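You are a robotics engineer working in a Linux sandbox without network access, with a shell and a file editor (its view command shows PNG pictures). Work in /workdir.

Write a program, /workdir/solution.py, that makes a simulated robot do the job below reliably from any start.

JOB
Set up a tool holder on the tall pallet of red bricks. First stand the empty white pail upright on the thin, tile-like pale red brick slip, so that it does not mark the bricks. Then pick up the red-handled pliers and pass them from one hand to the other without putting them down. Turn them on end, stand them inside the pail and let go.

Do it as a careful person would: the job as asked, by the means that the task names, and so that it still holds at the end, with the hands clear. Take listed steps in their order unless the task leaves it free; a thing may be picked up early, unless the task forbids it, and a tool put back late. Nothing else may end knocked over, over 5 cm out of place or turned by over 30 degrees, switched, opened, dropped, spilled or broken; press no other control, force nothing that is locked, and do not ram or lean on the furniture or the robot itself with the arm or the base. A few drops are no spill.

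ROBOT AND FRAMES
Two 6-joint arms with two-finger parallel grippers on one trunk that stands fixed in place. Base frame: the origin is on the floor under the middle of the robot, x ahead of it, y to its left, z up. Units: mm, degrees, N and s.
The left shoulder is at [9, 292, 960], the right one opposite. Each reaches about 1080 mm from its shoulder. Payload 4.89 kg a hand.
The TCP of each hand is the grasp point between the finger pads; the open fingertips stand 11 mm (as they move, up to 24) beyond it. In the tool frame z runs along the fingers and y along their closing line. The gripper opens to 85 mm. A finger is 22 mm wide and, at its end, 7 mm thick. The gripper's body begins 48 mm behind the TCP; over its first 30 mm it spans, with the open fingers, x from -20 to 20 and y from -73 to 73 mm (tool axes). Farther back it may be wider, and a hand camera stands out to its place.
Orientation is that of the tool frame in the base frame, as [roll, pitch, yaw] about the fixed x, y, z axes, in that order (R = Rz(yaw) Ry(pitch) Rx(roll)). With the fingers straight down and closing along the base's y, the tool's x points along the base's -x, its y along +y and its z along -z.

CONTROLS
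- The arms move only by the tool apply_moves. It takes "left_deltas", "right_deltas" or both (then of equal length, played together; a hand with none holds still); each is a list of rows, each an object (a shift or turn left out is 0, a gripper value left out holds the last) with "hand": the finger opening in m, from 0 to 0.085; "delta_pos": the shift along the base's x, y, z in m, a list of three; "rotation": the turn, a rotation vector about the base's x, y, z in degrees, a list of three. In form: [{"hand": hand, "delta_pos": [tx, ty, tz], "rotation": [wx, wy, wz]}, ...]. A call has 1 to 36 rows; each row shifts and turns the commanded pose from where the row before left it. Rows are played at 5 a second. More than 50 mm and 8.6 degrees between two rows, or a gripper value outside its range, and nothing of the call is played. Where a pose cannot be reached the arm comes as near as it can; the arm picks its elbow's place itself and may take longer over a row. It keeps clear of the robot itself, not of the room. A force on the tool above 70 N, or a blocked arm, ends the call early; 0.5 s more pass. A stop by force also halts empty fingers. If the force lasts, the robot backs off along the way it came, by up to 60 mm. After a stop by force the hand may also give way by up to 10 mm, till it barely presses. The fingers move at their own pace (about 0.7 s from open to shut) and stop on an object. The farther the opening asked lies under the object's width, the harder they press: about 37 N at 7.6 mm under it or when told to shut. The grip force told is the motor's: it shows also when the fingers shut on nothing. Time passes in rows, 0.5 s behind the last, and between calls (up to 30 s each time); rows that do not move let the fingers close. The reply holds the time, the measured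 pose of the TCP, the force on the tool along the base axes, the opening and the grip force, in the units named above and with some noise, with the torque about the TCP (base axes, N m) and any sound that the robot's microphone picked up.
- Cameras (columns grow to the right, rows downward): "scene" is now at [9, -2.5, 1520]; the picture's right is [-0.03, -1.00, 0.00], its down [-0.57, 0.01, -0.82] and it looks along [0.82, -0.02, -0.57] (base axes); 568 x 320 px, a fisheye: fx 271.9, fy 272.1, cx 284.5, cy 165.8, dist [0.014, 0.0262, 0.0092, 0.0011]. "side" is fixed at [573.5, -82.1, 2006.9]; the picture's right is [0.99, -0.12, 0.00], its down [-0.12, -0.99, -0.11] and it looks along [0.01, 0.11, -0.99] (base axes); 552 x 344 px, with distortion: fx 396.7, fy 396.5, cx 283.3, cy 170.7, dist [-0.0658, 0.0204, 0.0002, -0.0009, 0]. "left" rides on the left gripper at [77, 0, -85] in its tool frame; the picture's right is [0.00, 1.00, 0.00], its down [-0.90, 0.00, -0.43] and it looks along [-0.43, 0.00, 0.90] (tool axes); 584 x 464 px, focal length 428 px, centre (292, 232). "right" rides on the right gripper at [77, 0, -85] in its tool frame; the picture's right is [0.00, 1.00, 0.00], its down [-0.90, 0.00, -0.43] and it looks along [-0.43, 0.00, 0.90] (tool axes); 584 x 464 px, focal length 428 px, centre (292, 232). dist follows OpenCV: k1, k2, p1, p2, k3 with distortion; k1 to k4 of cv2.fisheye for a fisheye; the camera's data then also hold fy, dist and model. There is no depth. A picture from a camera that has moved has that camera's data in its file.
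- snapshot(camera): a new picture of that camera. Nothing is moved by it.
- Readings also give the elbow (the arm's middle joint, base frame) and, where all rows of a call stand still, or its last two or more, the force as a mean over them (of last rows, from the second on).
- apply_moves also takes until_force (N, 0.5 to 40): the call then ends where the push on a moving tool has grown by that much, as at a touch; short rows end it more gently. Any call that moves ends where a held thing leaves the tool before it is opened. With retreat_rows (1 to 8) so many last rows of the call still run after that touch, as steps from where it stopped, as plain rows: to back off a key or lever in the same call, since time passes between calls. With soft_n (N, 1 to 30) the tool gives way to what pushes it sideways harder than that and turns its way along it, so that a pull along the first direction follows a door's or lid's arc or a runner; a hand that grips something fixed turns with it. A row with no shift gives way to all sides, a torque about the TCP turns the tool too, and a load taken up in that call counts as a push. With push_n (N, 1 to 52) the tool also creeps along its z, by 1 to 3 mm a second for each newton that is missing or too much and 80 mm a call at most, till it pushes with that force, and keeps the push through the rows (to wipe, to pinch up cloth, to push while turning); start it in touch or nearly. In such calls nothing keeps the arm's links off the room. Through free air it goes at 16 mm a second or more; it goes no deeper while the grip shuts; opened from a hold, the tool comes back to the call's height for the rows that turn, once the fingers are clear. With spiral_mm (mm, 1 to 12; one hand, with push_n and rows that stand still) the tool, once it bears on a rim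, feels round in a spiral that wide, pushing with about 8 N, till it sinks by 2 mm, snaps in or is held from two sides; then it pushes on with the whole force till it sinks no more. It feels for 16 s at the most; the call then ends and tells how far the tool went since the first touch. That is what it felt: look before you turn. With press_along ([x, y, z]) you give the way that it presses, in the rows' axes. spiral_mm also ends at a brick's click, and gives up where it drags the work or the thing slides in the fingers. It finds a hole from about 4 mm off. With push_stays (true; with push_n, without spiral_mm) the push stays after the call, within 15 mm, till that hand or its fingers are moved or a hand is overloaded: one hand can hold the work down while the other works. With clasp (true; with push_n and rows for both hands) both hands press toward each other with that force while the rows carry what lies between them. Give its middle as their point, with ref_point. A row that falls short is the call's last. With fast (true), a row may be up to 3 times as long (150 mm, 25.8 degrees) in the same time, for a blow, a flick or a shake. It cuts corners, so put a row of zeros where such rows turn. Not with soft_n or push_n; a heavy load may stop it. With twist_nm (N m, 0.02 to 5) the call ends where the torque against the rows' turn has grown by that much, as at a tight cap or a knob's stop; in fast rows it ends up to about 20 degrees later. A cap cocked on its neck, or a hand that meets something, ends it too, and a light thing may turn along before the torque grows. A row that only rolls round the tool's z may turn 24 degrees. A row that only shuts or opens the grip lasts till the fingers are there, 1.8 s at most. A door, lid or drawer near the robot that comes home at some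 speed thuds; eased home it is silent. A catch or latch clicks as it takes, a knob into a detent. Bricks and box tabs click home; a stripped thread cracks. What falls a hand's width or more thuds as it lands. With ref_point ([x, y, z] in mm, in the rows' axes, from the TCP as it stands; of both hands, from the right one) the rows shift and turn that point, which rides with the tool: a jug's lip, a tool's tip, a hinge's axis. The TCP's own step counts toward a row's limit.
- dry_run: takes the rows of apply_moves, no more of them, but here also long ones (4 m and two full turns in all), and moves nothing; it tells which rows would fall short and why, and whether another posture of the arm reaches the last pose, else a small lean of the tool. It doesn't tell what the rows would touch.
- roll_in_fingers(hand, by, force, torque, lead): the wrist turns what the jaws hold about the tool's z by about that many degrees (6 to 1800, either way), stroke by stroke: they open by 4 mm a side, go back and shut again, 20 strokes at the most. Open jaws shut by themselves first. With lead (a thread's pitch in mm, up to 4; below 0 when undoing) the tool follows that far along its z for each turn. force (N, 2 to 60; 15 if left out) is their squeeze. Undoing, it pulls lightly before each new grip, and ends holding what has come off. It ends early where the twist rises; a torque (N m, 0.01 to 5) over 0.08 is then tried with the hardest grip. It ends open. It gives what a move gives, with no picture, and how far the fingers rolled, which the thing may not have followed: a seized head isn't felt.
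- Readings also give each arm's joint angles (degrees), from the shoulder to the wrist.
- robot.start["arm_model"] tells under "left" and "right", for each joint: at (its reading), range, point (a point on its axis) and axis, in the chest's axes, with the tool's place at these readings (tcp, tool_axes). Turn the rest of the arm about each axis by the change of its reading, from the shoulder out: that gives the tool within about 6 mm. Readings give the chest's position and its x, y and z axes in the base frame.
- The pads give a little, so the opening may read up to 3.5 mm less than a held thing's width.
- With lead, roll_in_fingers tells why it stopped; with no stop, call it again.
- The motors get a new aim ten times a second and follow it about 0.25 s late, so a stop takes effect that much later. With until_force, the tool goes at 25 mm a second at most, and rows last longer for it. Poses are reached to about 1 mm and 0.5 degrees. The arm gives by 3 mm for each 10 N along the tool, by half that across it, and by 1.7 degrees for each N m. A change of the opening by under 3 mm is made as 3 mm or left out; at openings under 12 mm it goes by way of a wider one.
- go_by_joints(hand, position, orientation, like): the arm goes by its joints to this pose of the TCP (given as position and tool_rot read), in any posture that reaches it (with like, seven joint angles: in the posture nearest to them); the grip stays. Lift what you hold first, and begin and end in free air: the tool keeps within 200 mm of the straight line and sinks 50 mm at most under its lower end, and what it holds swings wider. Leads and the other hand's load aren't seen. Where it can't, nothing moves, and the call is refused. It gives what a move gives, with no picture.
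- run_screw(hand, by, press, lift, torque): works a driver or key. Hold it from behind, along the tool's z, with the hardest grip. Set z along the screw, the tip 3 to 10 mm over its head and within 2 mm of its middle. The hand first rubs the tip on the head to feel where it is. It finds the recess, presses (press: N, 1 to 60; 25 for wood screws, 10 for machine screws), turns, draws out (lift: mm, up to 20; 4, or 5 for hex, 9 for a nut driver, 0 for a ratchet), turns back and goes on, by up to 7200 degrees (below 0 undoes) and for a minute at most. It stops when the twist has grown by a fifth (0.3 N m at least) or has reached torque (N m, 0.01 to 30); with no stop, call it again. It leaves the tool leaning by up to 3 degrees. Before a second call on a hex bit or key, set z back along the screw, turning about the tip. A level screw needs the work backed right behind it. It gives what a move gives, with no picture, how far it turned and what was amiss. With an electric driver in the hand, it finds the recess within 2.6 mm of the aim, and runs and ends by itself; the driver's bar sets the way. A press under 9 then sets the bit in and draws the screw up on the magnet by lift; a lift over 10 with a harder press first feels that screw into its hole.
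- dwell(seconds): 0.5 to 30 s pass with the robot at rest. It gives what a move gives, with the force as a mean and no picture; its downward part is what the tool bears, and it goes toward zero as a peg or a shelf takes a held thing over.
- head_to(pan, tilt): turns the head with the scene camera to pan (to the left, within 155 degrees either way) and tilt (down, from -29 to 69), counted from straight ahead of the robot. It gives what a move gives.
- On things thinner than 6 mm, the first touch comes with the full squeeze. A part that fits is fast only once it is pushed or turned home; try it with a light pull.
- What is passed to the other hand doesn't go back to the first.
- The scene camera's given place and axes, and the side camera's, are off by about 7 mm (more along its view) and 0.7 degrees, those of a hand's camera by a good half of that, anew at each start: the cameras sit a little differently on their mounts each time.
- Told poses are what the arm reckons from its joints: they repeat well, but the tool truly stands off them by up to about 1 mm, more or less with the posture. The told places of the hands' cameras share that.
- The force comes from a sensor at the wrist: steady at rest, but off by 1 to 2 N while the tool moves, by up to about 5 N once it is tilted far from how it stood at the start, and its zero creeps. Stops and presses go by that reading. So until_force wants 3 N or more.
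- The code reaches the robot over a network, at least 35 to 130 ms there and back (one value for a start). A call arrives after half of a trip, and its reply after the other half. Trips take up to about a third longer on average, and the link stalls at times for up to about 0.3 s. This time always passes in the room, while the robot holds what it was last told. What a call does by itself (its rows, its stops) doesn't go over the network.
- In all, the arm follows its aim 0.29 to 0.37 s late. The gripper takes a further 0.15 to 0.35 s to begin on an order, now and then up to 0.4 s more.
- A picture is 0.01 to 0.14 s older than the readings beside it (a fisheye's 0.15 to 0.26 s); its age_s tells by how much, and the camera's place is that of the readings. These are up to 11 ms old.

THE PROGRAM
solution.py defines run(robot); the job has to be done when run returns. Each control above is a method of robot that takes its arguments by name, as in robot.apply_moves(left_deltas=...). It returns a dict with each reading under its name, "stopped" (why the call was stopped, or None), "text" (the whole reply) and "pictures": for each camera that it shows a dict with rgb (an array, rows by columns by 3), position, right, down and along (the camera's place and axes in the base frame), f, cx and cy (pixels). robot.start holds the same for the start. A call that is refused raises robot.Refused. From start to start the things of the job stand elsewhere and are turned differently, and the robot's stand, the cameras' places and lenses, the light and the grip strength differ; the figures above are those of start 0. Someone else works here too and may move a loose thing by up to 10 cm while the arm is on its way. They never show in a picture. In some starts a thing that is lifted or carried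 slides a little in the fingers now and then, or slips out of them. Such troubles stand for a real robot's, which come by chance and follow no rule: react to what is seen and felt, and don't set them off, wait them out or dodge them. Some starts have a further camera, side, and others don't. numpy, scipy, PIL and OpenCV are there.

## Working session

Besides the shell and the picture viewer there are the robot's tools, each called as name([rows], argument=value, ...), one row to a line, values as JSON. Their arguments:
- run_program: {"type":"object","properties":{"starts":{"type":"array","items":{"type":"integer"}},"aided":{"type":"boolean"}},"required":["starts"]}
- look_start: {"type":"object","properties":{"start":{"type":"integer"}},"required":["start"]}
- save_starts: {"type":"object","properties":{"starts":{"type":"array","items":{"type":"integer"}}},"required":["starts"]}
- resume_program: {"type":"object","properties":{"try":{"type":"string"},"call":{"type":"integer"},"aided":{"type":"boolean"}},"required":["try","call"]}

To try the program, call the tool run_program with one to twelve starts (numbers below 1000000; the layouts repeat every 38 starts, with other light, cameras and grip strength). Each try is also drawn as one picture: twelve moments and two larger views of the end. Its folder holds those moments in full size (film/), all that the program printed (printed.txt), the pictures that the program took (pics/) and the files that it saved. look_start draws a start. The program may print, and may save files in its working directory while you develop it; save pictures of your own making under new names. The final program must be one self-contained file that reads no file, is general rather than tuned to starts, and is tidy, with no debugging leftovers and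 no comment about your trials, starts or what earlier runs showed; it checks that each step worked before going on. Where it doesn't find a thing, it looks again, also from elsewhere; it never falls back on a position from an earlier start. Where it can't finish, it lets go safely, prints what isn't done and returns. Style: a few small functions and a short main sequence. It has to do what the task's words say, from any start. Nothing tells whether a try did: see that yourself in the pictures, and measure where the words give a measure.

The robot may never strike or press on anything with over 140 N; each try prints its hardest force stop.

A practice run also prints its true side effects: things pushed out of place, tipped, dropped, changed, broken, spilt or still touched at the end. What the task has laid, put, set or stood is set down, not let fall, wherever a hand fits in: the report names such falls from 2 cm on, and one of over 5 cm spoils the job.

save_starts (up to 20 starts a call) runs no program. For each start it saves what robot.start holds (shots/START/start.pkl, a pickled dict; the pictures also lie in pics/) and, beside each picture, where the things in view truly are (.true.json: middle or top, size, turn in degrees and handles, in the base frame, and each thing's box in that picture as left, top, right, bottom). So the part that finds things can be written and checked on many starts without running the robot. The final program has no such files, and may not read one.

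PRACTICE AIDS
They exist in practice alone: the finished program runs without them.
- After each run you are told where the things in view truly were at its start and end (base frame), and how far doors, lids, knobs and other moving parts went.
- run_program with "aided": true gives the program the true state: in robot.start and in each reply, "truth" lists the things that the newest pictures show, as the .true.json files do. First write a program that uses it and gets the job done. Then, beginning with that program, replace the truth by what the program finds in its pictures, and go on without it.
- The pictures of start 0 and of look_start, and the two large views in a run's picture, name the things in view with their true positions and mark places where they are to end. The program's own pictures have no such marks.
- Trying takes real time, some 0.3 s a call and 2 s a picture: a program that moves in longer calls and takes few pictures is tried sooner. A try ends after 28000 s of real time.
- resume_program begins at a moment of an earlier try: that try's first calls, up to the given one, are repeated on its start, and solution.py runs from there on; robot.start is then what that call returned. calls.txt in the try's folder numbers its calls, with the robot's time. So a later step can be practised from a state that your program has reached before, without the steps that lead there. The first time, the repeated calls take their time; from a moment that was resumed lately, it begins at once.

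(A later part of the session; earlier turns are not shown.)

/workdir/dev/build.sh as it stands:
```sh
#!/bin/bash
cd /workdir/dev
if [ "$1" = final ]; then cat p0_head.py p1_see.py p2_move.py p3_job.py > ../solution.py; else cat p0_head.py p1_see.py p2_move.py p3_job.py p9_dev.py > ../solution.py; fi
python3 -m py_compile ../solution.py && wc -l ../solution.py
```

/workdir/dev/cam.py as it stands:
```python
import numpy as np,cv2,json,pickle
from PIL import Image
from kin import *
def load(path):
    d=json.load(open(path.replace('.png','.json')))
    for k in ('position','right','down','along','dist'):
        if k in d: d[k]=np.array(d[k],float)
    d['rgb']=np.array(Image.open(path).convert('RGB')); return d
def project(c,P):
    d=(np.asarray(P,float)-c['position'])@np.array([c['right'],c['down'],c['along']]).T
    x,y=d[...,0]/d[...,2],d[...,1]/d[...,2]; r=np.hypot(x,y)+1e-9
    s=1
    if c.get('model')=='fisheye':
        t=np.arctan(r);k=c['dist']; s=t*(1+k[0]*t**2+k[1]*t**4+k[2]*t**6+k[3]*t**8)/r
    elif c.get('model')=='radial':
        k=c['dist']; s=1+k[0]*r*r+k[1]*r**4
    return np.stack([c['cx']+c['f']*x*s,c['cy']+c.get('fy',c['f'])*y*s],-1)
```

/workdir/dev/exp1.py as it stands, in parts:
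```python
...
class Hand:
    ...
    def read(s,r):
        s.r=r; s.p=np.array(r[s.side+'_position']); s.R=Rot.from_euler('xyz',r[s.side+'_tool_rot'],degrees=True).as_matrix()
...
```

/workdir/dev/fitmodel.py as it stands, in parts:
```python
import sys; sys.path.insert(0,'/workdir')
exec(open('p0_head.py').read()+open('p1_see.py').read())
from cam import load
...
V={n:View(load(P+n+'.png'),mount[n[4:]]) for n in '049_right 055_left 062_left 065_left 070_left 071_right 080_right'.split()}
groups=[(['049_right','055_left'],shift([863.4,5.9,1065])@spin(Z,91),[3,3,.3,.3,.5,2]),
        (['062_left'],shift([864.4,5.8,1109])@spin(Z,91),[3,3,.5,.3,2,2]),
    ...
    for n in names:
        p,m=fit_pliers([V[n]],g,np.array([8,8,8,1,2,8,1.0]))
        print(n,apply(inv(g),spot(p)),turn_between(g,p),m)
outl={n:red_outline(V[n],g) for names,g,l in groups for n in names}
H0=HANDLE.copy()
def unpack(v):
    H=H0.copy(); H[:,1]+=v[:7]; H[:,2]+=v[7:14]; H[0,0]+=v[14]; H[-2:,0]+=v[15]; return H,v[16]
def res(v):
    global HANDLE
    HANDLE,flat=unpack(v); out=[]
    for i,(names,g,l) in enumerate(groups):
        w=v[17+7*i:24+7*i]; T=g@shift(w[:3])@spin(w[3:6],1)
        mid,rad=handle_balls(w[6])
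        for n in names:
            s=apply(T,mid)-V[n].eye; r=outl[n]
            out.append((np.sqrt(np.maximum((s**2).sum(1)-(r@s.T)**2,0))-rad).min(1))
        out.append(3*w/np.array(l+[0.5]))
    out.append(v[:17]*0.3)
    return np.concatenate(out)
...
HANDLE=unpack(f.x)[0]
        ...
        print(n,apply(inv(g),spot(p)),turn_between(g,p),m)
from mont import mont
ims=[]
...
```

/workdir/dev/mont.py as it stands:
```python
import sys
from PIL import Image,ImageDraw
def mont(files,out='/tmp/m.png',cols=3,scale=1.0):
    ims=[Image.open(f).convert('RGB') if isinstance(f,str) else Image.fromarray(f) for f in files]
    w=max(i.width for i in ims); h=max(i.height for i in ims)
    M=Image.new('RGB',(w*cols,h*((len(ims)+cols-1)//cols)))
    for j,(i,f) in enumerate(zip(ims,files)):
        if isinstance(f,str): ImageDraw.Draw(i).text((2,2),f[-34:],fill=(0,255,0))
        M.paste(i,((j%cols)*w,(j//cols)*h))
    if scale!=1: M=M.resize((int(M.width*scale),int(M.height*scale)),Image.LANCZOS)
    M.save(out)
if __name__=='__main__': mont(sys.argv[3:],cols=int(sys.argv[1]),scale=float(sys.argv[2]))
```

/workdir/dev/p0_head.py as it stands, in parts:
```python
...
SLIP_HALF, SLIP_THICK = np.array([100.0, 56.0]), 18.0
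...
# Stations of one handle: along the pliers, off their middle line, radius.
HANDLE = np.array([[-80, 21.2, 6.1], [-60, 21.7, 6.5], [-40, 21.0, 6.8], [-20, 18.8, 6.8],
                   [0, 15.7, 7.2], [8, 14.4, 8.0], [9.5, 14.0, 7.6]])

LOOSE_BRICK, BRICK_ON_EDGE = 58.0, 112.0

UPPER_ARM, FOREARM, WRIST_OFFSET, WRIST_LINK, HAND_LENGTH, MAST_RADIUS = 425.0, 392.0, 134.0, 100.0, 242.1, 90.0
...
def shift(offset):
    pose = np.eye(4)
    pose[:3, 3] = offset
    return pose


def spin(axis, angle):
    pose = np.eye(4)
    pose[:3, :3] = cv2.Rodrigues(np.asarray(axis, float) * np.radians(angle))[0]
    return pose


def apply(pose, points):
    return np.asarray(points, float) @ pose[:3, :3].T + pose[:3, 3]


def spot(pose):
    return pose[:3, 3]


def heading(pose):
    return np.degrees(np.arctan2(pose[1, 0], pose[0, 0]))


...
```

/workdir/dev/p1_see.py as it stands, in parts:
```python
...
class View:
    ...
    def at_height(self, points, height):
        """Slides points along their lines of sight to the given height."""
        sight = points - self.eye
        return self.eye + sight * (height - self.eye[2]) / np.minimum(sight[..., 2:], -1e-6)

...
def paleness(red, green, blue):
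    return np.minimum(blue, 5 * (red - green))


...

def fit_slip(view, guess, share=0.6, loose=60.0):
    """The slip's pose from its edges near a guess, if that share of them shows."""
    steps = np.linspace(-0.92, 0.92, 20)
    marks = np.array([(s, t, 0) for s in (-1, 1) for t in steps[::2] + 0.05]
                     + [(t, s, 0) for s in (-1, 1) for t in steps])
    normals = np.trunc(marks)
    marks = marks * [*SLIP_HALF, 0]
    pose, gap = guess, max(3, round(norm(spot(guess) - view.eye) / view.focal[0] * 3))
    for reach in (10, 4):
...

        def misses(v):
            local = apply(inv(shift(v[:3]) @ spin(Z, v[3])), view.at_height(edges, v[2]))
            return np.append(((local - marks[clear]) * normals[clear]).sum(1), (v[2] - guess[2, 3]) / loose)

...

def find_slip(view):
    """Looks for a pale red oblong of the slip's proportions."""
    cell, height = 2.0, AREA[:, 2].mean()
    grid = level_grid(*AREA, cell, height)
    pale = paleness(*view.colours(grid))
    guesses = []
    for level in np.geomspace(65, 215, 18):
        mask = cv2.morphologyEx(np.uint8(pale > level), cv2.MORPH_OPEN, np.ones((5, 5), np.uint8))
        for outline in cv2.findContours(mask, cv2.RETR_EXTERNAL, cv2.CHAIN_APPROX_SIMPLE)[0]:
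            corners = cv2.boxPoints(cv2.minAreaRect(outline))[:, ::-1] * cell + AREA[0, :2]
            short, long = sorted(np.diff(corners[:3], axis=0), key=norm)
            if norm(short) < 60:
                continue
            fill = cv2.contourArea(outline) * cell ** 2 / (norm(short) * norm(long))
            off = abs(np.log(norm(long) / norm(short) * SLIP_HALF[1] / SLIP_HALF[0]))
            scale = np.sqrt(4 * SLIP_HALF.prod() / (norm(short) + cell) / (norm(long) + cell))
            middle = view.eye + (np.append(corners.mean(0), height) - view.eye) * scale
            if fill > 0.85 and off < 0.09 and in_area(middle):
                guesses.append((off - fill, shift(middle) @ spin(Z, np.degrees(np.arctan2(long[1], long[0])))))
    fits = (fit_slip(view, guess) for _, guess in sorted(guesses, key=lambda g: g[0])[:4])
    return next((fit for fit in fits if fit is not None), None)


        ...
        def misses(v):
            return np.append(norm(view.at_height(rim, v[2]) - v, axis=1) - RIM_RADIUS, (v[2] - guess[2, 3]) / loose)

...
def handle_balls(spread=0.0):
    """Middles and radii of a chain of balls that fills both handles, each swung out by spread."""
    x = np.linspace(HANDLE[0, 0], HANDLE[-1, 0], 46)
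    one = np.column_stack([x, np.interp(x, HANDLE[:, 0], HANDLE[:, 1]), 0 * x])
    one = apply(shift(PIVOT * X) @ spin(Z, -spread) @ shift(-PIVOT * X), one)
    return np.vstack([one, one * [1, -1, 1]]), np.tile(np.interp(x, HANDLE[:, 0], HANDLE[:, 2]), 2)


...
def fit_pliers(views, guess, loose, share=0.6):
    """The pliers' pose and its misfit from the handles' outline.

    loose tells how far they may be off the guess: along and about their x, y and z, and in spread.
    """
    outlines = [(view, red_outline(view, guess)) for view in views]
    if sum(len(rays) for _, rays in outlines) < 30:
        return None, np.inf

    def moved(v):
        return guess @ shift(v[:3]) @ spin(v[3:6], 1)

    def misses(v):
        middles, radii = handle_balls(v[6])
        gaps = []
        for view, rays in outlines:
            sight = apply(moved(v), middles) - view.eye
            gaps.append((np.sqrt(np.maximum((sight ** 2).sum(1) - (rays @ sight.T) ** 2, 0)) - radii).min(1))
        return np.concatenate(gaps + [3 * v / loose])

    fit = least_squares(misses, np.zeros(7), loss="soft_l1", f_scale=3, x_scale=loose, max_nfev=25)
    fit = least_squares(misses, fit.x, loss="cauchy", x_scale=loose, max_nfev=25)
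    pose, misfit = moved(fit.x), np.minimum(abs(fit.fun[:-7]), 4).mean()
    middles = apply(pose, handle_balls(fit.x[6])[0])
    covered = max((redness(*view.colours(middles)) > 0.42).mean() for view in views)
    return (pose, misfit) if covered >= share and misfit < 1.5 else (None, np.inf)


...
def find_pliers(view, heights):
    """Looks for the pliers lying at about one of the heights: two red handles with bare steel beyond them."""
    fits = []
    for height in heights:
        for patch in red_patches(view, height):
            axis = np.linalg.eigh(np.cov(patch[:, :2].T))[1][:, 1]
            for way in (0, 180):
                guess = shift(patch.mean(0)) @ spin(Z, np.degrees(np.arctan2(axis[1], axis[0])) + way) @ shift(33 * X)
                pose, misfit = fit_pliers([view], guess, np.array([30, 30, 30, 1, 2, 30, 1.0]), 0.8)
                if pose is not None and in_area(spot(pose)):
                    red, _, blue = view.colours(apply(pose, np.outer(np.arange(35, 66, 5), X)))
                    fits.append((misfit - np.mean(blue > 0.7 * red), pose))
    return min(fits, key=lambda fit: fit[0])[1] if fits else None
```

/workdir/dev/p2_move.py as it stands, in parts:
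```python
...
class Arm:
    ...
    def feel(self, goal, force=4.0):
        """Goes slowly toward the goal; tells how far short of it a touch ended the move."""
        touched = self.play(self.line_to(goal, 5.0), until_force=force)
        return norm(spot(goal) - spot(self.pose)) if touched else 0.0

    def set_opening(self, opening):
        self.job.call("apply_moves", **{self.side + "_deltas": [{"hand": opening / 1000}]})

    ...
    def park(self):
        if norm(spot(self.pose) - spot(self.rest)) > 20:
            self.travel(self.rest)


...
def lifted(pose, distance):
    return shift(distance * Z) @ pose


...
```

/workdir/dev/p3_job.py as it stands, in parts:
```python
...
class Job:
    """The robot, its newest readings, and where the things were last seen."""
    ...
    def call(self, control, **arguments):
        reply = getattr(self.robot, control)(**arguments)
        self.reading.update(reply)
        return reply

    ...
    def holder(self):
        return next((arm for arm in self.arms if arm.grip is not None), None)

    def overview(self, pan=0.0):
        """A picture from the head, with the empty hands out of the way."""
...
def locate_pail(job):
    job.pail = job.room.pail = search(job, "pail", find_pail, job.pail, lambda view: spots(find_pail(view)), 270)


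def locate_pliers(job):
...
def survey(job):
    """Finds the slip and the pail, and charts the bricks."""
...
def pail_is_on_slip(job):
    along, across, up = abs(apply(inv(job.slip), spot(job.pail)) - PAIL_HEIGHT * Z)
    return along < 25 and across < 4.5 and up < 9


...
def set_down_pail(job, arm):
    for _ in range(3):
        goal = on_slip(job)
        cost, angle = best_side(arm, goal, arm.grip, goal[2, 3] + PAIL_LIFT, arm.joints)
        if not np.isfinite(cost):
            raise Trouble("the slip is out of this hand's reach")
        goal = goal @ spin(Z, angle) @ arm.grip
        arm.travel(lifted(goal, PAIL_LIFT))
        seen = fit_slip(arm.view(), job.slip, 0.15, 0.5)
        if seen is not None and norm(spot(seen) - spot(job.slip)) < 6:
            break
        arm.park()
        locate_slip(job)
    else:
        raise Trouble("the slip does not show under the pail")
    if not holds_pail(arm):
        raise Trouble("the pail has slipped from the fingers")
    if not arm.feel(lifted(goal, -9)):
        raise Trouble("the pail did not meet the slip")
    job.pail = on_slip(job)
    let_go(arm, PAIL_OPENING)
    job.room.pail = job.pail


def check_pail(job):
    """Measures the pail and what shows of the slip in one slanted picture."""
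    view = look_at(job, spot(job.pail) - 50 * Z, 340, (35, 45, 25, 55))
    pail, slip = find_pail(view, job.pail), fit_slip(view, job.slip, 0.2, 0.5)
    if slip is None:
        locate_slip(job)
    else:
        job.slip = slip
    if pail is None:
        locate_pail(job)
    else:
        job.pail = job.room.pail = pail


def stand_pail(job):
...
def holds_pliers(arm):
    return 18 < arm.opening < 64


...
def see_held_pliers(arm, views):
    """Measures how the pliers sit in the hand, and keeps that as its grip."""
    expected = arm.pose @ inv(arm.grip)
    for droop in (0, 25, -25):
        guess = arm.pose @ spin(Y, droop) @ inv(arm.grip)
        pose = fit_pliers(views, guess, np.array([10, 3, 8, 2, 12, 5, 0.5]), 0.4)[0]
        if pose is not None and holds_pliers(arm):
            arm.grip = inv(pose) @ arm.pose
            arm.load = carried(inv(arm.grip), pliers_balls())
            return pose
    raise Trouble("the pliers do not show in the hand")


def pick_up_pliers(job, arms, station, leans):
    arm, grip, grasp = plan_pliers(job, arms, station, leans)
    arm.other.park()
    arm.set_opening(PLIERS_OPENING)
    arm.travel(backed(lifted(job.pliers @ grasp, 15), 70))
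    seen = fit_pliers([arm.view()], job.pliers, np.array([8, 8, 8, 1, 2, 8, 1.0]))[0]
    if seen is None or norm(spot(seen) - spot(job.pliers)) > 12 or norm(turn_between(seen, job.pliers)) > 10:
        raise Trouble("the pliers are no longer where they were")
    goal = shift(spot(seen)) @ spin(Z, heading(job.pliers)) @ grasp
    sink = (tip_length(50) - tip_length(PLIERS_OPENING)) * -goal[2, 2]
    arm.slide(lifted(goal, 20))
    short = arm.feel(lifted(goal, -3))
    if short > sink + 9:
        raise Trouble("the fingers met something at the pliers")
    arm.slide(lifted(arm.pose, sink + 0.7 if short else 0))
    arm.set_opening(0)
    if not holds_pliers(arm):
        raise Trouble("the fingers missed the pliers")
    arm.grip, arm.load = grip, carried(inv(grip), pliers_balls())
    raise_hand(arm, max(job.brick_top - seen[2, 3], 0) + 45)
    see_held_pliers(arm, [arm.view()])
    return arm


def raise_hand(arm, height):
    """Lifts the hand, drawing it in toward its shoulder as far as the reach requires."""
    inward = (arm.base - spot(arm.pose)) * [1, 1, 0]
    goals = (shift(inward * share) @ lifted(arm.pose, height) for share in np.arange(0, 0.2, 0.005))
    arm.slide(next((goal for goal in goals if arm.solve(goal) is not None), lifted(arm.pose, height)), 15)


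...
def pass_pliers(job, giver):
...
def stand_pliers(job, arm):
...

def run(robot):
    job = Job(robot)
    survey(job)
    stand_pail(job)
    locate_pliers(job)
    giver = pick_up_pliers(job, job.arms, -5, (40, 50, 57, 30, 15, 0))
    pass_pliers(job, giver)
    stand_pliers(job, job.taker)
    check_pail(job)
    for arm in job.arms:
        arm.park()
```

View /tmp/m.png

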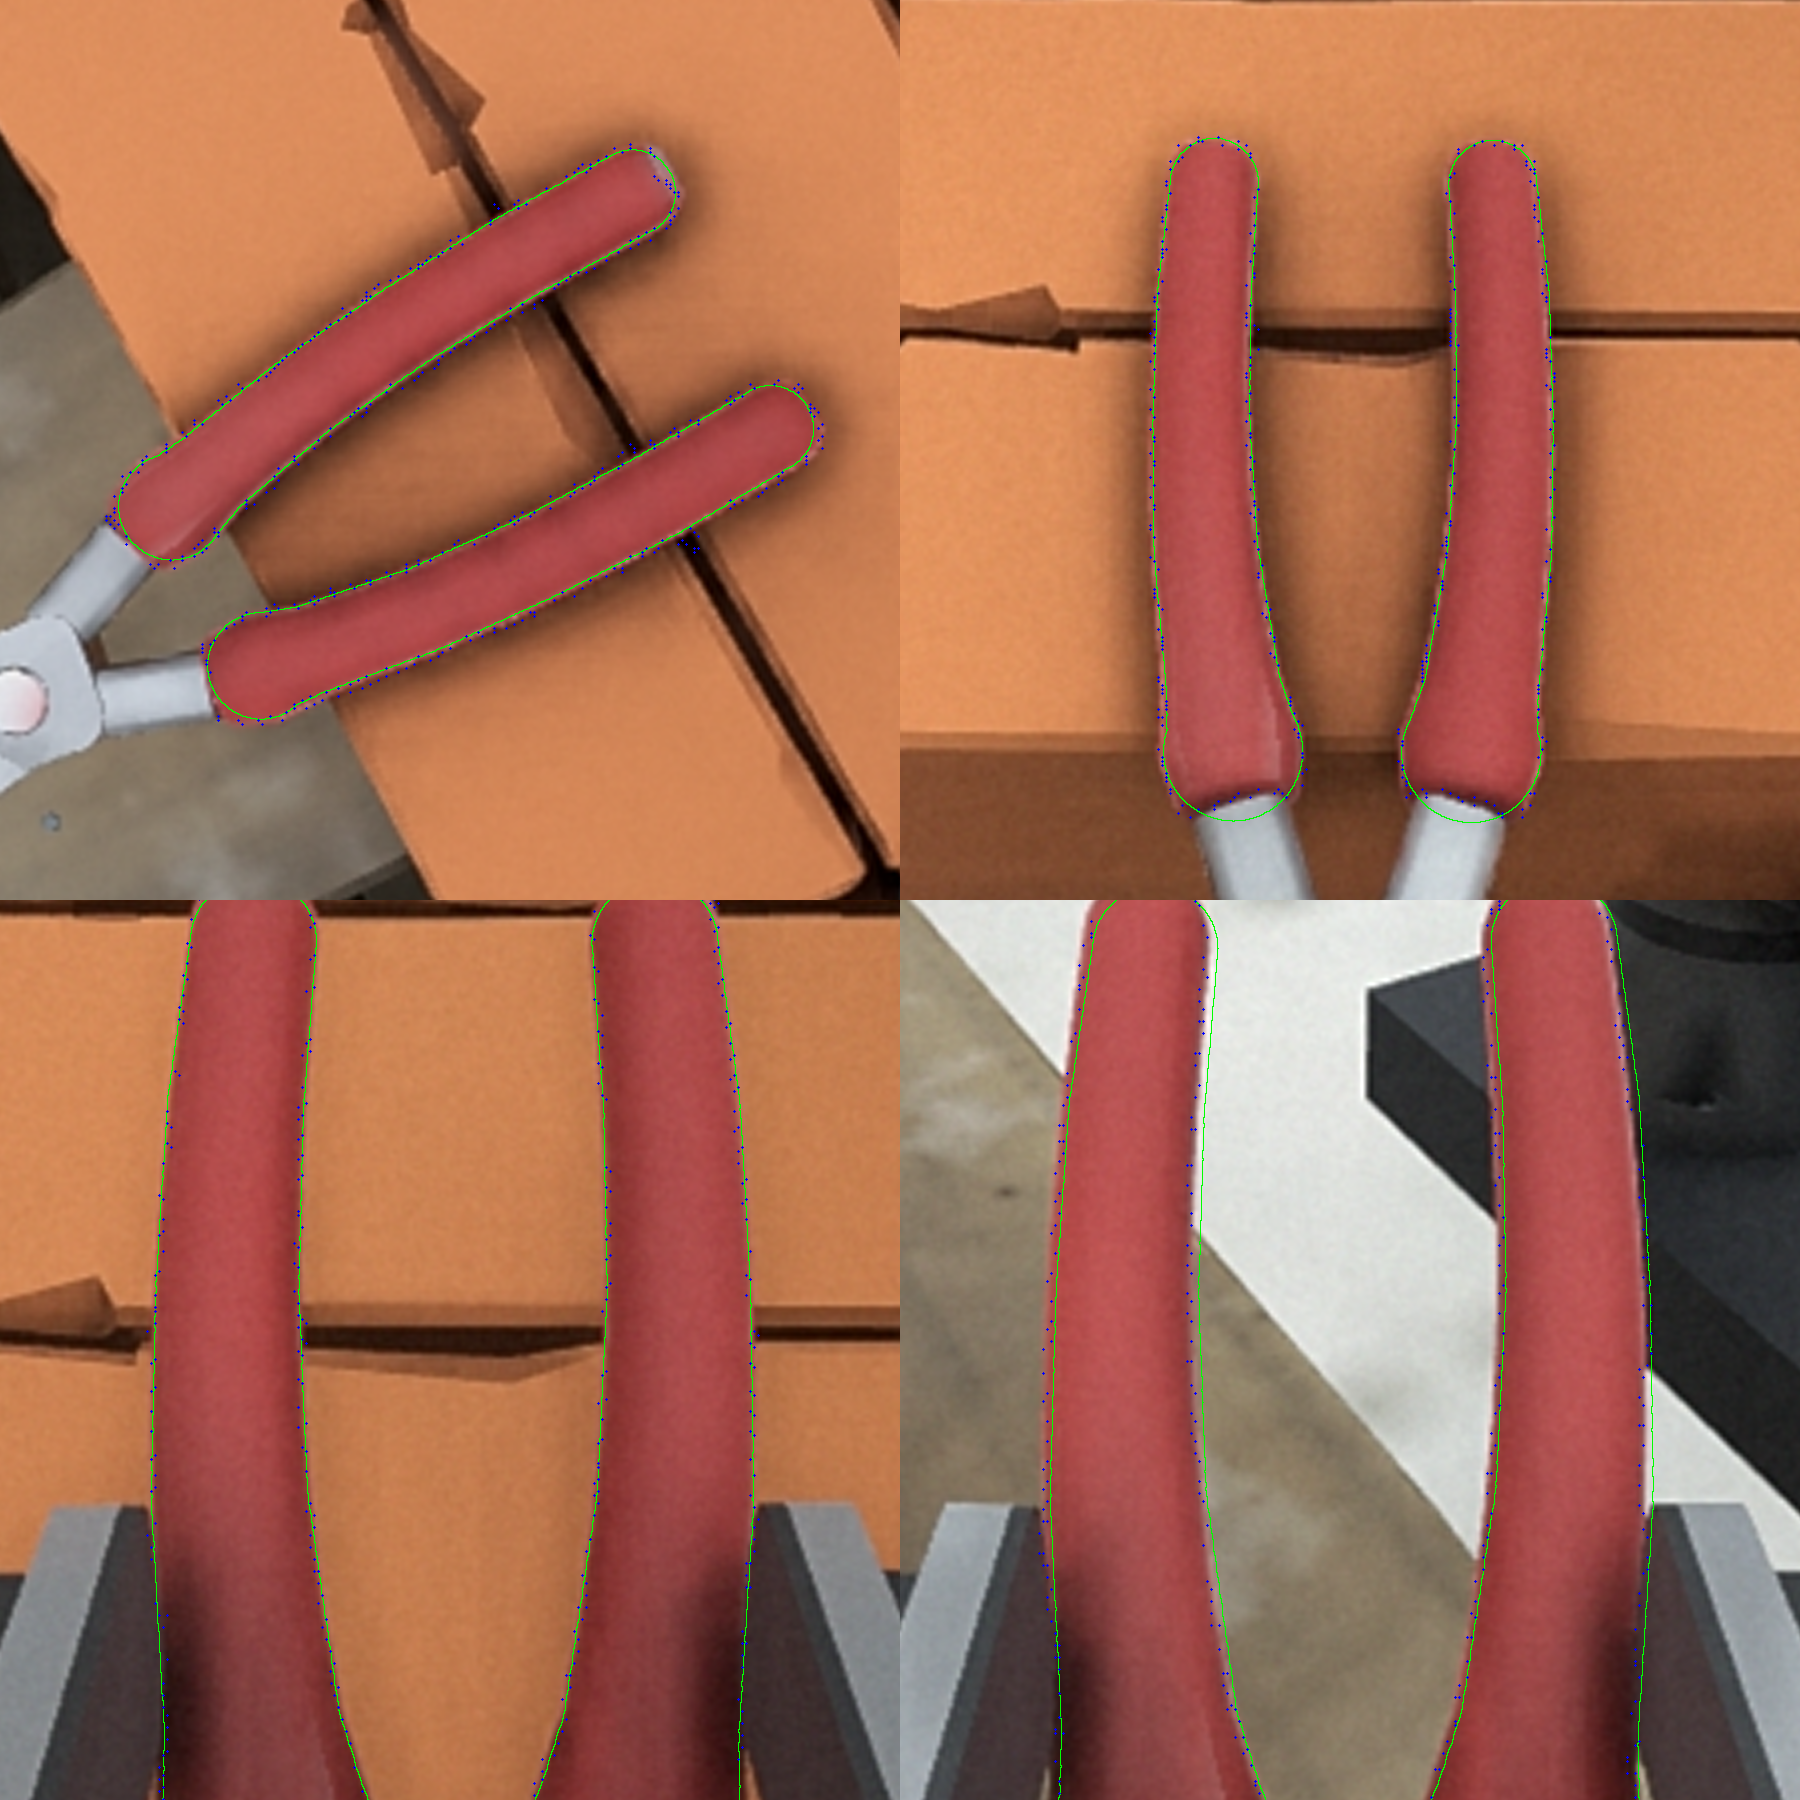

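```bash
cd /workdir/dev; python3 - <<'EOF'
s=open('p1_see.py').read()
s=s.replace('''    x = np.linspace(HANDLE[0, 0], HANDLE[-1, 0], 46)''','''    x = np.linspace(HANDLE[0, 0], HANDLE[-1, 0], 64)''')
s=s.replace('''        gaps = []
        for view, rays in outlines:
            sight = apply(moved(v), middles) - view.eye
            gaps.append(''','''        gaps, squeeze = [], moved(v)[:3, :3] / HANDLE_OVAL
        for view, rays in outlines:
            sight, rays = (apply(moved(v), middles) - view.eye) @ squeeze, rays @ squeeze
            rays = rays / norm(rays, axis=1, keepdims=True)
            gaps.append(''')
open('p1_see.py','w').write(s)
s=open('p0_head.py').read()
s=s.replace('''
LOOSE_BRICK,''','''HANDLE_OVAL = np.array([0.6, 1.0, 1.15])

LOOSE_BRICK,''',1)
open('p0_head.py','w').write(s)
s=open('fitmodel.py').read()
s=s[:s.index('from mont import')]
s=s.replace("H0=HANDLE.copy()","H0=np.array([[-82, 21.2, 6.1], [-60, 21.7, 6.5], [-40, 21.0, 6.8], [-20, 18.8, 6.8],[0, 15.7, 7.2], [9, 14.4, 8.0], [12, 14.0, 7.6]])")
s=s.replace("return H,v[16]","return H,np.array([0.6,1,1.15+v[16]/6])")
s=s.replace("global HANDLE","global HANDLE,HANDLE_OVAL").replace("HANDLE,flat=","HANDLE,HANDLE_OVAL=")
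s=s.replace("s=apply(T,mid)-V[n].eye; r=outl[n]","Q=T[:3,:3]/HANDLE_OVAL; s=(apply(T,mid)-V[n].eye)@Q; r=outl[n]@Q; r=r/norm(r,axis=1,keepdims=True)")
s=s.replace("[3,3,.3,.3,.5,2]","[3,3,.2,.2,.2,2]")
open('fitmodel.py','w').write(s)
EOF
python3 fitmodel.py
```

```text
{'left': array([-0.61, -0.02, -5.93]), 'right': array([-2.09,  2.79, -1.05])}
049_right [-1.15  0.   14.28] [-0.27  0.    0.32] 0.5369248205992692
055_left [ 5.16 -0.69 10.96] [4.84 0.05 0.24] 0.5539742384896907
062_left [ 2.13 -0.13  5.23] [2.44 0.06 0.1 ] 0.45711453833564475
070_left [ 2.31 -0.52  4.44] [ 1.13 -0.56  0.13] 0.4607786505747579
071_right [-1.24  1.02  1.78] [ 0.63 -0.51 -0.03] 0.5672574673535217
080_right [-2.1   0.59  2.94] [ 0.52 -0.31  0.27] 0.4193489418442265
(array([[-81.43,  20.3 ,   6.17],
       [-60.  ,  20.98,   6.66],
       [-40.  ,  20.66,   6.57],
       [-20.  ,  19.29,   6.82],
       [  0.  ,  16.16,   7.31],
       [  7.93,  14.71,   8.47],
       [ 10.93,  14.72,   8.37]]), array([0.6 , 1.  , 1.04]))
[[ 0.75 -0.38  0.02  0.   -0.26  0.29 -0.04]
 [-0.32 -0.07 -0.03  0.   -1.29  0.11  0.03]
 [ 0.   -0.12 -0.23  2.12 -0.17 -0.1   0.03]
 [-0.6   0.72  0.91 -0.96  0.63  0.26 -0.03]]
0.6226837468731978
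049_right [-0.88 -0.05  8.66] [-10.    -0.29   0.28] 0.5252931589001711
055_left [ 0.32 -0.63  1.92] [3.06 0.03 0.26] 0.44977995571274487
062_left [-0.43 -0.07 -1.24] [0.57 0.02 0.11] 0.32183070239975115
070_left [-0.4  -0.49 -1.36] [0.02 0.1  0.12] 0.3382554775873452
071_right [0.11 1.05 0.07] [-0.14 -0.08  0.01] 0.5011174267517353
080_right [-1.    0.65  1.14] [-0.73  0.36  0.32] 0.3585233939763988
```

```bash
cd /workdir/dev; python3 - <<'EOF'
s=open('p1_see.py').read()
s=s.replace('HANDLE[-1, 0], 64)','HANDLE[-1, 0], 46)')
a=s.index('    def misses(v):\n        middles, radii'); b=s.index('    middles = apply(pose, handle_balls(fit.x[6])[0])')
s=s[:a]+'''    def gaps(v):
        middles, radii = handle_balls(v[6])
        sights = [(apply(moved(v), middles) - view.eye, rays) for view, rays in outlines]
        return np.concatenate([(np.sqrt(abs((sight ** 2).sum(1) - (rays @ sight.T) ** 2)) - radii).min(1)
                               for sight, rays in sights])

    best = np.zeros(7)
    for scale in (3.0, 0.5):
        best = least_squares(lambda v: np.append(scale * np.arcsinh(gaps(v) / scale), 3 * v / loose), best,
                             x_scale=loose, max_nfev=25).x
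    pose, misfit = moved(best), np.minimum(abs(gaps(best)), 4).mean()
'''+s[b:].replace('fit.x[6]','best[6]')
open('p1_see.py','w').write(s)
s=open('p0_head.py').read()
s=s.replace('HANDLE_OVAL = np.array([0.6, 1.0, 1.15])\n','')
a=s.index('HANDLE = '); b=s.index('LOOSE_BRICK,')
s=s[:a]+'''HANDLE = np.array([[-79.7, 20.4, 6.4], [-60, 21.1, 6.6], [-40, 20.7, 6.6], [-20, 19.3, 6.8],
                   [0, 16.2, 7.2], [6.5, 14.9, 8.2], [8, 14.7, 8.6]])

'''+s[b:]
open('p0_head.py','w').write(s)
s=open('fitmodel.py').read()
s=s[:s.index('outl=')].replace("[8,8,8,1,2,8,1.0]","[8,8,8,.5,.5 if n<'06' else 12,8,1.0 if n<'06' else 0.1]")
open('fitmodel2.py','w').write(s)
EOF
python3 fitmodel2.py
```

```text
{'left': array([-0.61, -0.02, -5.93]), 'right': array([-2.09,  2.79, -1.05])}
049_right [ 0.65 -0.1   4.16] [-0.02 -0.    0.24] 0.5522366978228191
055_left [ 0.56 -0.64 -1.47] [ 0.08 -0.    0.26] 0.47384732465209556
062_left [-0.2  -0.09 -0.38] [1.03 0.02 0.09] 0.31685393285965646
070_left [-0.17 -0.49 -0.64] [ 0.22 -0.06  0.13] 0.3371191735840097
071_right [0.78 1.03 0.31] [ 0.66 -0.42 -0.03] 0.4841527959925095
080_right [-0.16  0.62  1.16] [0.09 0.01 0.21] 0.36385938472833307
```

```bash
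cd /workdir; P=runs/004_start0/pics; python3 dev/mont.py 3 1.0 $P/007_scene.png $P/009_right.png $P/014_left.png $P/020_right.png $P/028_right.png $P/032_left.png $P/034_right.png $P/043_right.png $P/046_scene.png
```

```text
(no output)
```

View /tmp/m.png

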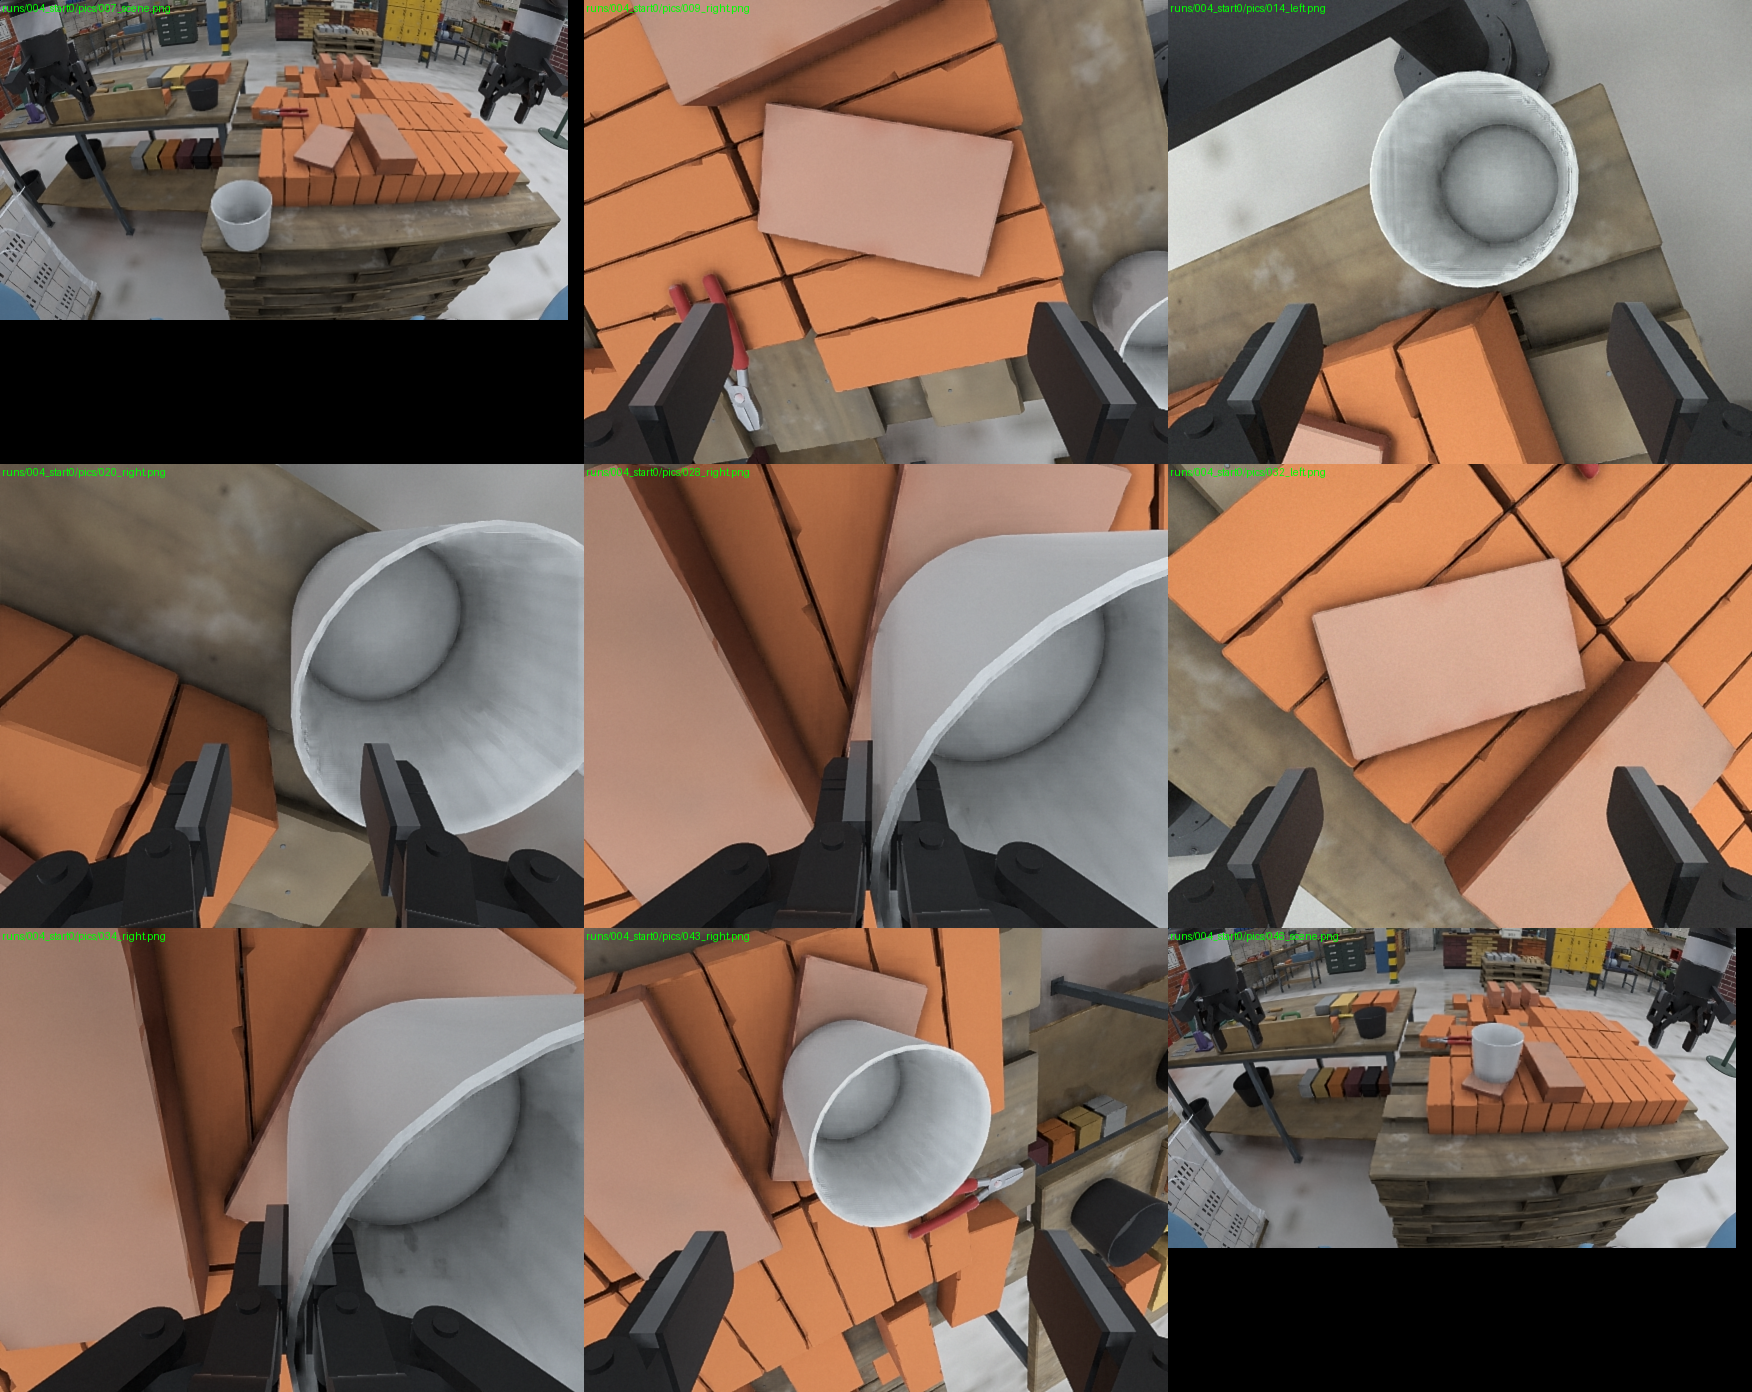

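```bash
cd /workdir/dev; python3 - <<'EOF'
s=open('p1_see.py').read()
a=s.index('def fit_slip'); b=s.index('def find_slip')
s=s[:a]+'''def fit_slip(view, guess, whole=True):
    """The slip's pose from its edges near a guess. Unless it has to show whole, it keeps the guessed height."""
    steps = np.linspace(-0.92, 0.92, 20)
    marks = np.array([(s, t, 0) for s in (-1, 1) for t in steps[::2] + 0.05]
                     + [(t, s, 0) for s in (-1, 1) for t in steps])
    normals, marks = np.trunc(marks), marks * [*SLIP_HALF, 0]
    needed, loose = (42, 60) if whole else (9, [20, 20, 0.2])
    pose, gap = guess, max(3, round(norm(spot(guess) - view.eye) / view.focal[0] * 3))
    for reach in (10, 4):
        offsets = np.arange(-reach - gap / 2, reach + gap / 2, 0.5)
        points = apply(pose, marks[:, None] + normals[:, None] * offsets[:, None])
        colours = view.colours(points)
        blue = np.log(colours[2] + 10)
        inside = paleness(*colours)[:, :-2 * gap] > 0.9 * colours[2][:, :-2 * gap]
        outside = (colours[0] > np.maximum(45, 1.3 * colours[2]))[:, 2 * gap:]
        drop = (blue[:, :-2 * gap] - blue[:, 2 * gap:]) * (inside & outside)
        strong = np.clip(drop - 0.7 * drop.max(1, keepdims=True), 1e-9, None)
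        clear = drop.max(1) > 0.2
        if clear.sum() < needed:
            return None
        edges = ((points[:, gap:-gap] * strong[..., None]).sum(1) / strong.sum(1, keepdims=True))[clear]

        def misses(v):
            local = apply(inv(shift(v[:3]) @ spin(Z, v[3])), view.at_height(edges, v[2]))
            return np.append(((local - marks[clear]) * normals[clear]).sum(1), (v[:3] - spot(guess)) / loose)

        fit = least_squares(misses, [*spot(pose), heading(pose)], loss="cauchy")
        pose = shift(fit.x[:3]) @ spin(Z, fit.x[3])
    good = normals[clear][abs(fit.fun[:-3]) < 0.6 * gap]
    sides = [(good @ normal > 0).sum() for normal in (X, -X, Y, -Y)]
    return pose if len(good) >= needed and (min(sides) >= 3 or not whole) else None


'''+s[b:]
s=s.replace("np.array([30, 30, 30, 1, 2, 30, 1.0])","np.array([30, 30, 30, 0.5, 0.5, 30, 1.0])")
open('p1_see.py','w').write(s)

s=open('p3_job.py').read()
s=s.replace("fit_slip(arm.view(), job.slip, 0.15, 0.5)","fit_slip(arm.view(), job.slip, whole=False)")
s=s.replace("fit_slip(view, job.slip, 0.2, 0.5)","fit_slip(view, job.slip, whole=False)")
s=s.replace("np.array([8, 8, 8, 1, 2, 8, 1.0])","np.array([8, 8, 8, 0.5, 0.5, 8, 1.0])")
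s=s.replace("    expected = arm.pose @ inv(arm.grip)\n","")
s=s.replace("np.array([10, 3, 8, 2, 12, 5, 0.5])","np.array([10, 3, 8, 2, 12, 5, 0.3])")
s=s.replace("short = arm.feel(lifted(goal, -3))","short = arm.feel(lifted(goal, -8))").replace("short > sink + 9","short > sink + 14")
a=s.index('def run(robot):')
s=s[:a]+'''def recover(job):
    for arm in job.arms:
        if arm.grip is not None and arm.opening < 1.2:
            arm.grip = arm.load = None
        if arm.grip is None and norm(spot(arm.pose) - spot(arm.rest)) > 20:
            arm.set_opening(max(arm.opening, 40))
            raise_hand(arm, 50)
            arm.park()


def work(job):
    if job.pail is None:
        survey(job)
    elif job.holder() is None or holds_pliers(job.holder()):
        if pail_is_on_slip(job):
            check_pail(job)
        else:
            locate_pail(job)
    else:
        set_down_pail(job, job.holder())
        check_pail(job)
    stand_pail(job)
    if job.holder() is None:
        locate_pliers(job)
        if job.taker is None:
            pick_up_pliers(job, job.arms, -5, (40, 50, 57, 30, 15, 0))
        else:
            pick_up_pliers(job, [job.taker], -72, (-50, -57, -40))
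    if job.taker is None:
        pass_pliers(job, job.holder())
    stand_pliers(job, job.taker)
    check_pail(job)
    for arm in job.arms:
        arm.park()


def run(robot):
    job = Job(robot)
    for _ in range(4):
        try:
            return work(job)
        except (Trouble, robot.Refused) as trouble:
            print(trouble)
            job.overview() if job.holder() is None and False else job.call("snapshot", camera="scene")
            recover(job)
'''
open('p3_job.py','w').write(s)
EOF
./build.sh; cat test_see.py; python3 test_see.py | tail -45
```

```text
1087 ../solution.py
import pickle,time,sys
exec(open('p0_head.py').read()+open('p1_see.py').read())
from kin import truth
np.set_printoptions(precision=1,suppress=True,linewidth=200)
def tool(s,side):
    T=shift(s[side+'_position']); T[:3,:3]=Rotation.from_euler('xyz',s[side+'_tool_rot'],degrees=True).as_matrix(); return T
def f(v): return '['+' '.join('%5.1f'%x for x in v)+']'
for i in range(38):
    s=pickle.load(open(f'../shots/{i}/start.pkl','rb')); T=truth(i); o=f'{i:2d}'; t0=time.time()
    for cam in ('scene','left','right'):
        v=View(s['pictures'][cam])
        if cam!='scene': v=View(s['pictures'][cam],mount_error(v,tool(s,cam),s[cam+'_grip_width']))
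        a=find_slip(v); b=find_pail(v)
        o+=f' |{cam[0]} S'+('-' if a is None else f(spot(a)-T['slip']['centre']-9*Z))+' P'+('-' if b is None else f(spot(b)-T['pail']['centre']-60*Z))
        if cam=='scene':
            o+=' R'+str([(p.mean(0)[:2]-T['pliers']['centre'][:2]).round().tolist()+[len(p)] for p in red_patches(v,1065)])
    print(o,round(time.time()-t0,1))
 0 |s S[ -9.3  -1.9  19.8] P[  2.7  -5.1   6.8] R[[-224.0, 291.0, 1439], [24.0, -38.0, 1635]] |l S- P[ -0.7  -0.4  -0.2] |r S[ -2.6   1.5  -2.1] P- 8.7
 1 |s S[ -6.1  -1.3  10.4] P- R[[-260.0, 281.0, 344], [11.0, -38.0, 1420]] |l S- P[ -0.6  -3.2  -2.5] |r S- P- 8.8
 2 |s S[ -2.1   8.3   7.9] P[ 31.1   6.9 -18.6] R[[-221.0, 338.0, 250], [1.0, -25.0, 1358]] |l S- P[  1.5   3.4  -1.0] |r S- P- 8.3
 3 |s S- P[ -0.2  -6.1  -8.1] R[[-262.0, 319.0, 1522], [-8.0, -47.0, 1359]] |l S- P[  0.4   0.8   0.6] |r S- P[ -0.6  -2.1   0.9] 8.7
 4 |s S[ -7.1   1.0   7.4] P[ 14.2   0.2 -13.3] R[[-224.0, 324.0, 786], [-1.0, -37.0, 1398]] |l S- P[ -0.4  -2.0   1.3] |r S[ -1.0  -2.1   3.7] P- 8.3
 5 |s S[-12.9   6.3   6.6] P[ -3.7   6.3  -5.7] R[[-219.0, 285.0, 1530], [-13.0, -26.0, 1582]] |l S- P[  0.4  -0.6   3.1] |r S[ -2.9  -0.3  -2.8] P- 8.4
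 6 |s S- P[ 21.1   5.2 -14.8] R[[-228.0, 293.0, 990], [5.0, -31.0, 1495]] |l S- P[ -0.2  -0.1   0.3] |r S- P- 9.0
 7 |s S[  1.5  -6.0  -4.1] P[ 10.7  -6.1 -14.8] R[[-314.0, 265.0, 391], [-22.0, -39.0, 1399]] |l S- P[ -0.9  -1.5   0.5] |r S- P- 8.8
 8 |s S[-13.4  -9.2   9.2] P[ 15.1  -8.2  -9.1] R[[-258.0, 292.0, 253], [-6.0, -46.0, 1297]] |l S- P[ -1.0  -1.5  -0.7] |r S[ -2.6  -0.5   1.0] P- 8.6
 9 |s S[ -5.7   3.5  15.4] P[  5.0   4.2   2.3] R[[-211.0, 332.0, 527], [22.0, -35.0, 1480]] |l S- P[ -1.7   0.2   1.0] |r S- P- 8.8
10 |s S- P- R[[-534.0, 361.0, 1205], [15.0, -21.0, 1196]] |l S- P[  1.2  -0.8  -3.0] |r S- P- 8.6
11 |s S- P[  3.5  11.0   6.6] R[[-270.0, 289.0, 1005], [22.0, -20.0, 1652]] |l S- P[ -0.8   2.4  -1.4] |r S- P- 9.1
12 |s S[-12.6   5.7  17.5] P[  1.1   3.1   4.7] R[[-241.0, 278.0, 1036], [21.0, -31.0, 1656]] |l S- P[  0.9  -0.6  -0.1] |r S[ -3.0   2.1   2.9] P- 9.2
13 |s S- P- R[[-11.0, -47.0, 1221]] |l S- P[ -0.3  -1.2   0.3] |r S- P- 9.5
14 |s S- P[ 21.2  13.6 -17.5] R[[-255.0, 295.0, 714], [-9.0, -24.0, 1375]] |l S- P[ -0.0   0.8  -0.2] |r S- P- 8.6
15 |s S[  8.3 -19.4 -15.4] P[ 24.3 -16.7 -29.9] R[[-33.0, -59.0, 1147]] |l S- P[  0.1   0.4   0.4] |r S- P- 8.5
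16 |s S- P[ 15.6  -4.7  -9.9] R[[-256.0, 236.0, 1300], [3.0, -47.0, 1656]] |l S- P[ -1.6  -3.7  -2.1] |r S- P- 9.0
17 |s S[ -4.4   8.2   2.7] P- R[[-255.0, 302.0, 415], [-6.0, -26.0, 1320]] |l S- P- |r S[ -1.6   0.5   0.1] P- 7.0
18 |s S[-13.3   3.3   9.4] P[  3.0   2.9  -3.4] R[[-8.0, -34.0, 1353]] |l S- P[  0.2  -0.7   0.5] |r S- P- 8.9
19 |s S[ -8.3  13.5  -4.7] P- R[[-254.0, 311.0, 1224], [-29.0, -17.0, 1383]] |l S- P[ -1.2  -1.6  -0.2] |r S- P[  0.5  -1.7   1.9] 8.5
20 |s S[  0.5   9.7   4.1] P[ 12.1   6.5  -7.2] R[[-249.0, 293.0, 579], [2.0, -24.0, 1329]] |l S- P- |r S- P[  0.1  -0.9   2.2] 8.9
21 |s S- P- R[[-305.0, 257.0, 275], [6.0, -25.0, 1326]] |l S- P[ -0.3   2.6  -0.8] |r S- P- 8.4
22 |s S[-18.6   2.7  -9.8] P[ 26.3   0.3 -40.8] R[[-487.0, 381.0, 1001], [-30.0, -32.0, 971]] |l S- P- |r S- P- 8.4
23 |s S[  2.9   2.7  -3.0] P[  9.4   0.8 -10.4] R[[-269.0, 310.0, 416], [-10.0, -29.0, 1375]] |l S- P[  0.8  -0.8   1.0] |r S[ -1.8   1.0  -3.1] P- 8.7
24 |s S[ -2.0   6.3  -7.6] P[  8.9   6.4 -15.2] R[[-277.0, 302.0, 838], [-19.0, -29.0, 1422]] |l S- P[  1.4  -0.4   1.2] |r S[ -1.6  -1.3   1.1] P- 8.7
25 |s S[ -2.7  20.4   4.3] P[ 14.6  21.8  -5.8] R[[-285.0, 274.0, 413], [5.0, -13.0, 1526]] |l S- P[ -0.0  -0.8  -0.1] |r S- P- 9.6
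26 |s S- P- R[[-264.0, 274.0, 865], [-3.0, -20.0, 1473]] |l S- P[ -0.8  -0.3  -0.5] |r S- P- 8.9
27 |s S[ -5.8   5.7  -4.5] P[ 16.3   6.0 -23.9] R[[-300.0, 195.0, 155], [-32.0, -28.0, 1156]] |l S- P[ -0.2   1.0   0.7] |r S- P[ -1.0   0.6   1.0] 8.6
28 |s S- P[ 37.1  -4.5 -38.5] R[[-543.0, 363.0, 706], [-15.0, -35.0, 1059]] |l S- P- |r S- P- 9.5
29 |s S[-148.2 -277.8  45.8] P- R[[-29.0, -38.0, 1193]] |l S- P[ -0.7  -0.5  -2.2] |r S- P[ -0.5  -0.8   1.5] 9.0
30 |s S[ 10.7  -5.1  -9.4] P[ 18.8  -3.1 -18.7] R[[-313.0, 257.0, 694], [-18.0, -41.0, 1413]] |l S- P[ -0.4   0.8  -1.1] |r S- P- 9.3
31 |s S[  0.9  -2.6   2.9] P[ 14.4  -3.9 -10.9] R[[-247.0, 313.0, 344], [-5.0, -38.0, 1328]] |l S- P[ -1.3   1.8  -1.9] |r S[ -1.8   1.2   2.5] P- 8.1
32 |s S[-13.9   3.6   8.8] P- R[[-288.0, 255.0, 264], [-6.0, -31.0, 1446]] |l S- P[  0.3  -3.3   1.7] |r S- P- 8.5
33 |s S[-11.8   4.4   9.0] P[  1.8   4.0   0.7] R[[-265.0, 283.0, 386], [-2.0, -32.0, 1507]] |l S- P[ -0.3   0.8  -0.1] |r S- P- 9.4
34 |s S[-24.4   1.4  26.0] P[ -5.9  -1.7   7.9] R[[-216.0, 310.0, 824], [15.0, -40.0, 1496]] |l S- P[ -1.4  -0.9   1.6] |r S[ -1.7  -0.9  -0.7] P[ -1.7  -2.0  -0.0] 6.6
35 |s S- P[  9.7   6.3  -9.6] R[[-200.0, 289.0, 1482], [-7.0, -24.0, 1604]] |l S- P[ -0.9   0.8  -0.3] |r S- P[ -1.3  -0.7  -1.8] 9.4
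36 |s S[ -4.9   7.9   8.6] P- R[[-280.0, 264.0, 1171], [8.0, -28.0, 1503]] |l S- P[ -1.2   0.2  -2.8] |r S- P- 8.0
37 |s S[-13.1   0.5   4.0] P[  4.1   0.4 -10.9] R[[-241.0, 230.0, 1383], [-16.0, -31.0, 1402]] |l S- P[ -0.5   2.1  -2.5] |r S- P[ -1.2   0.2   0.7] 8.8
```

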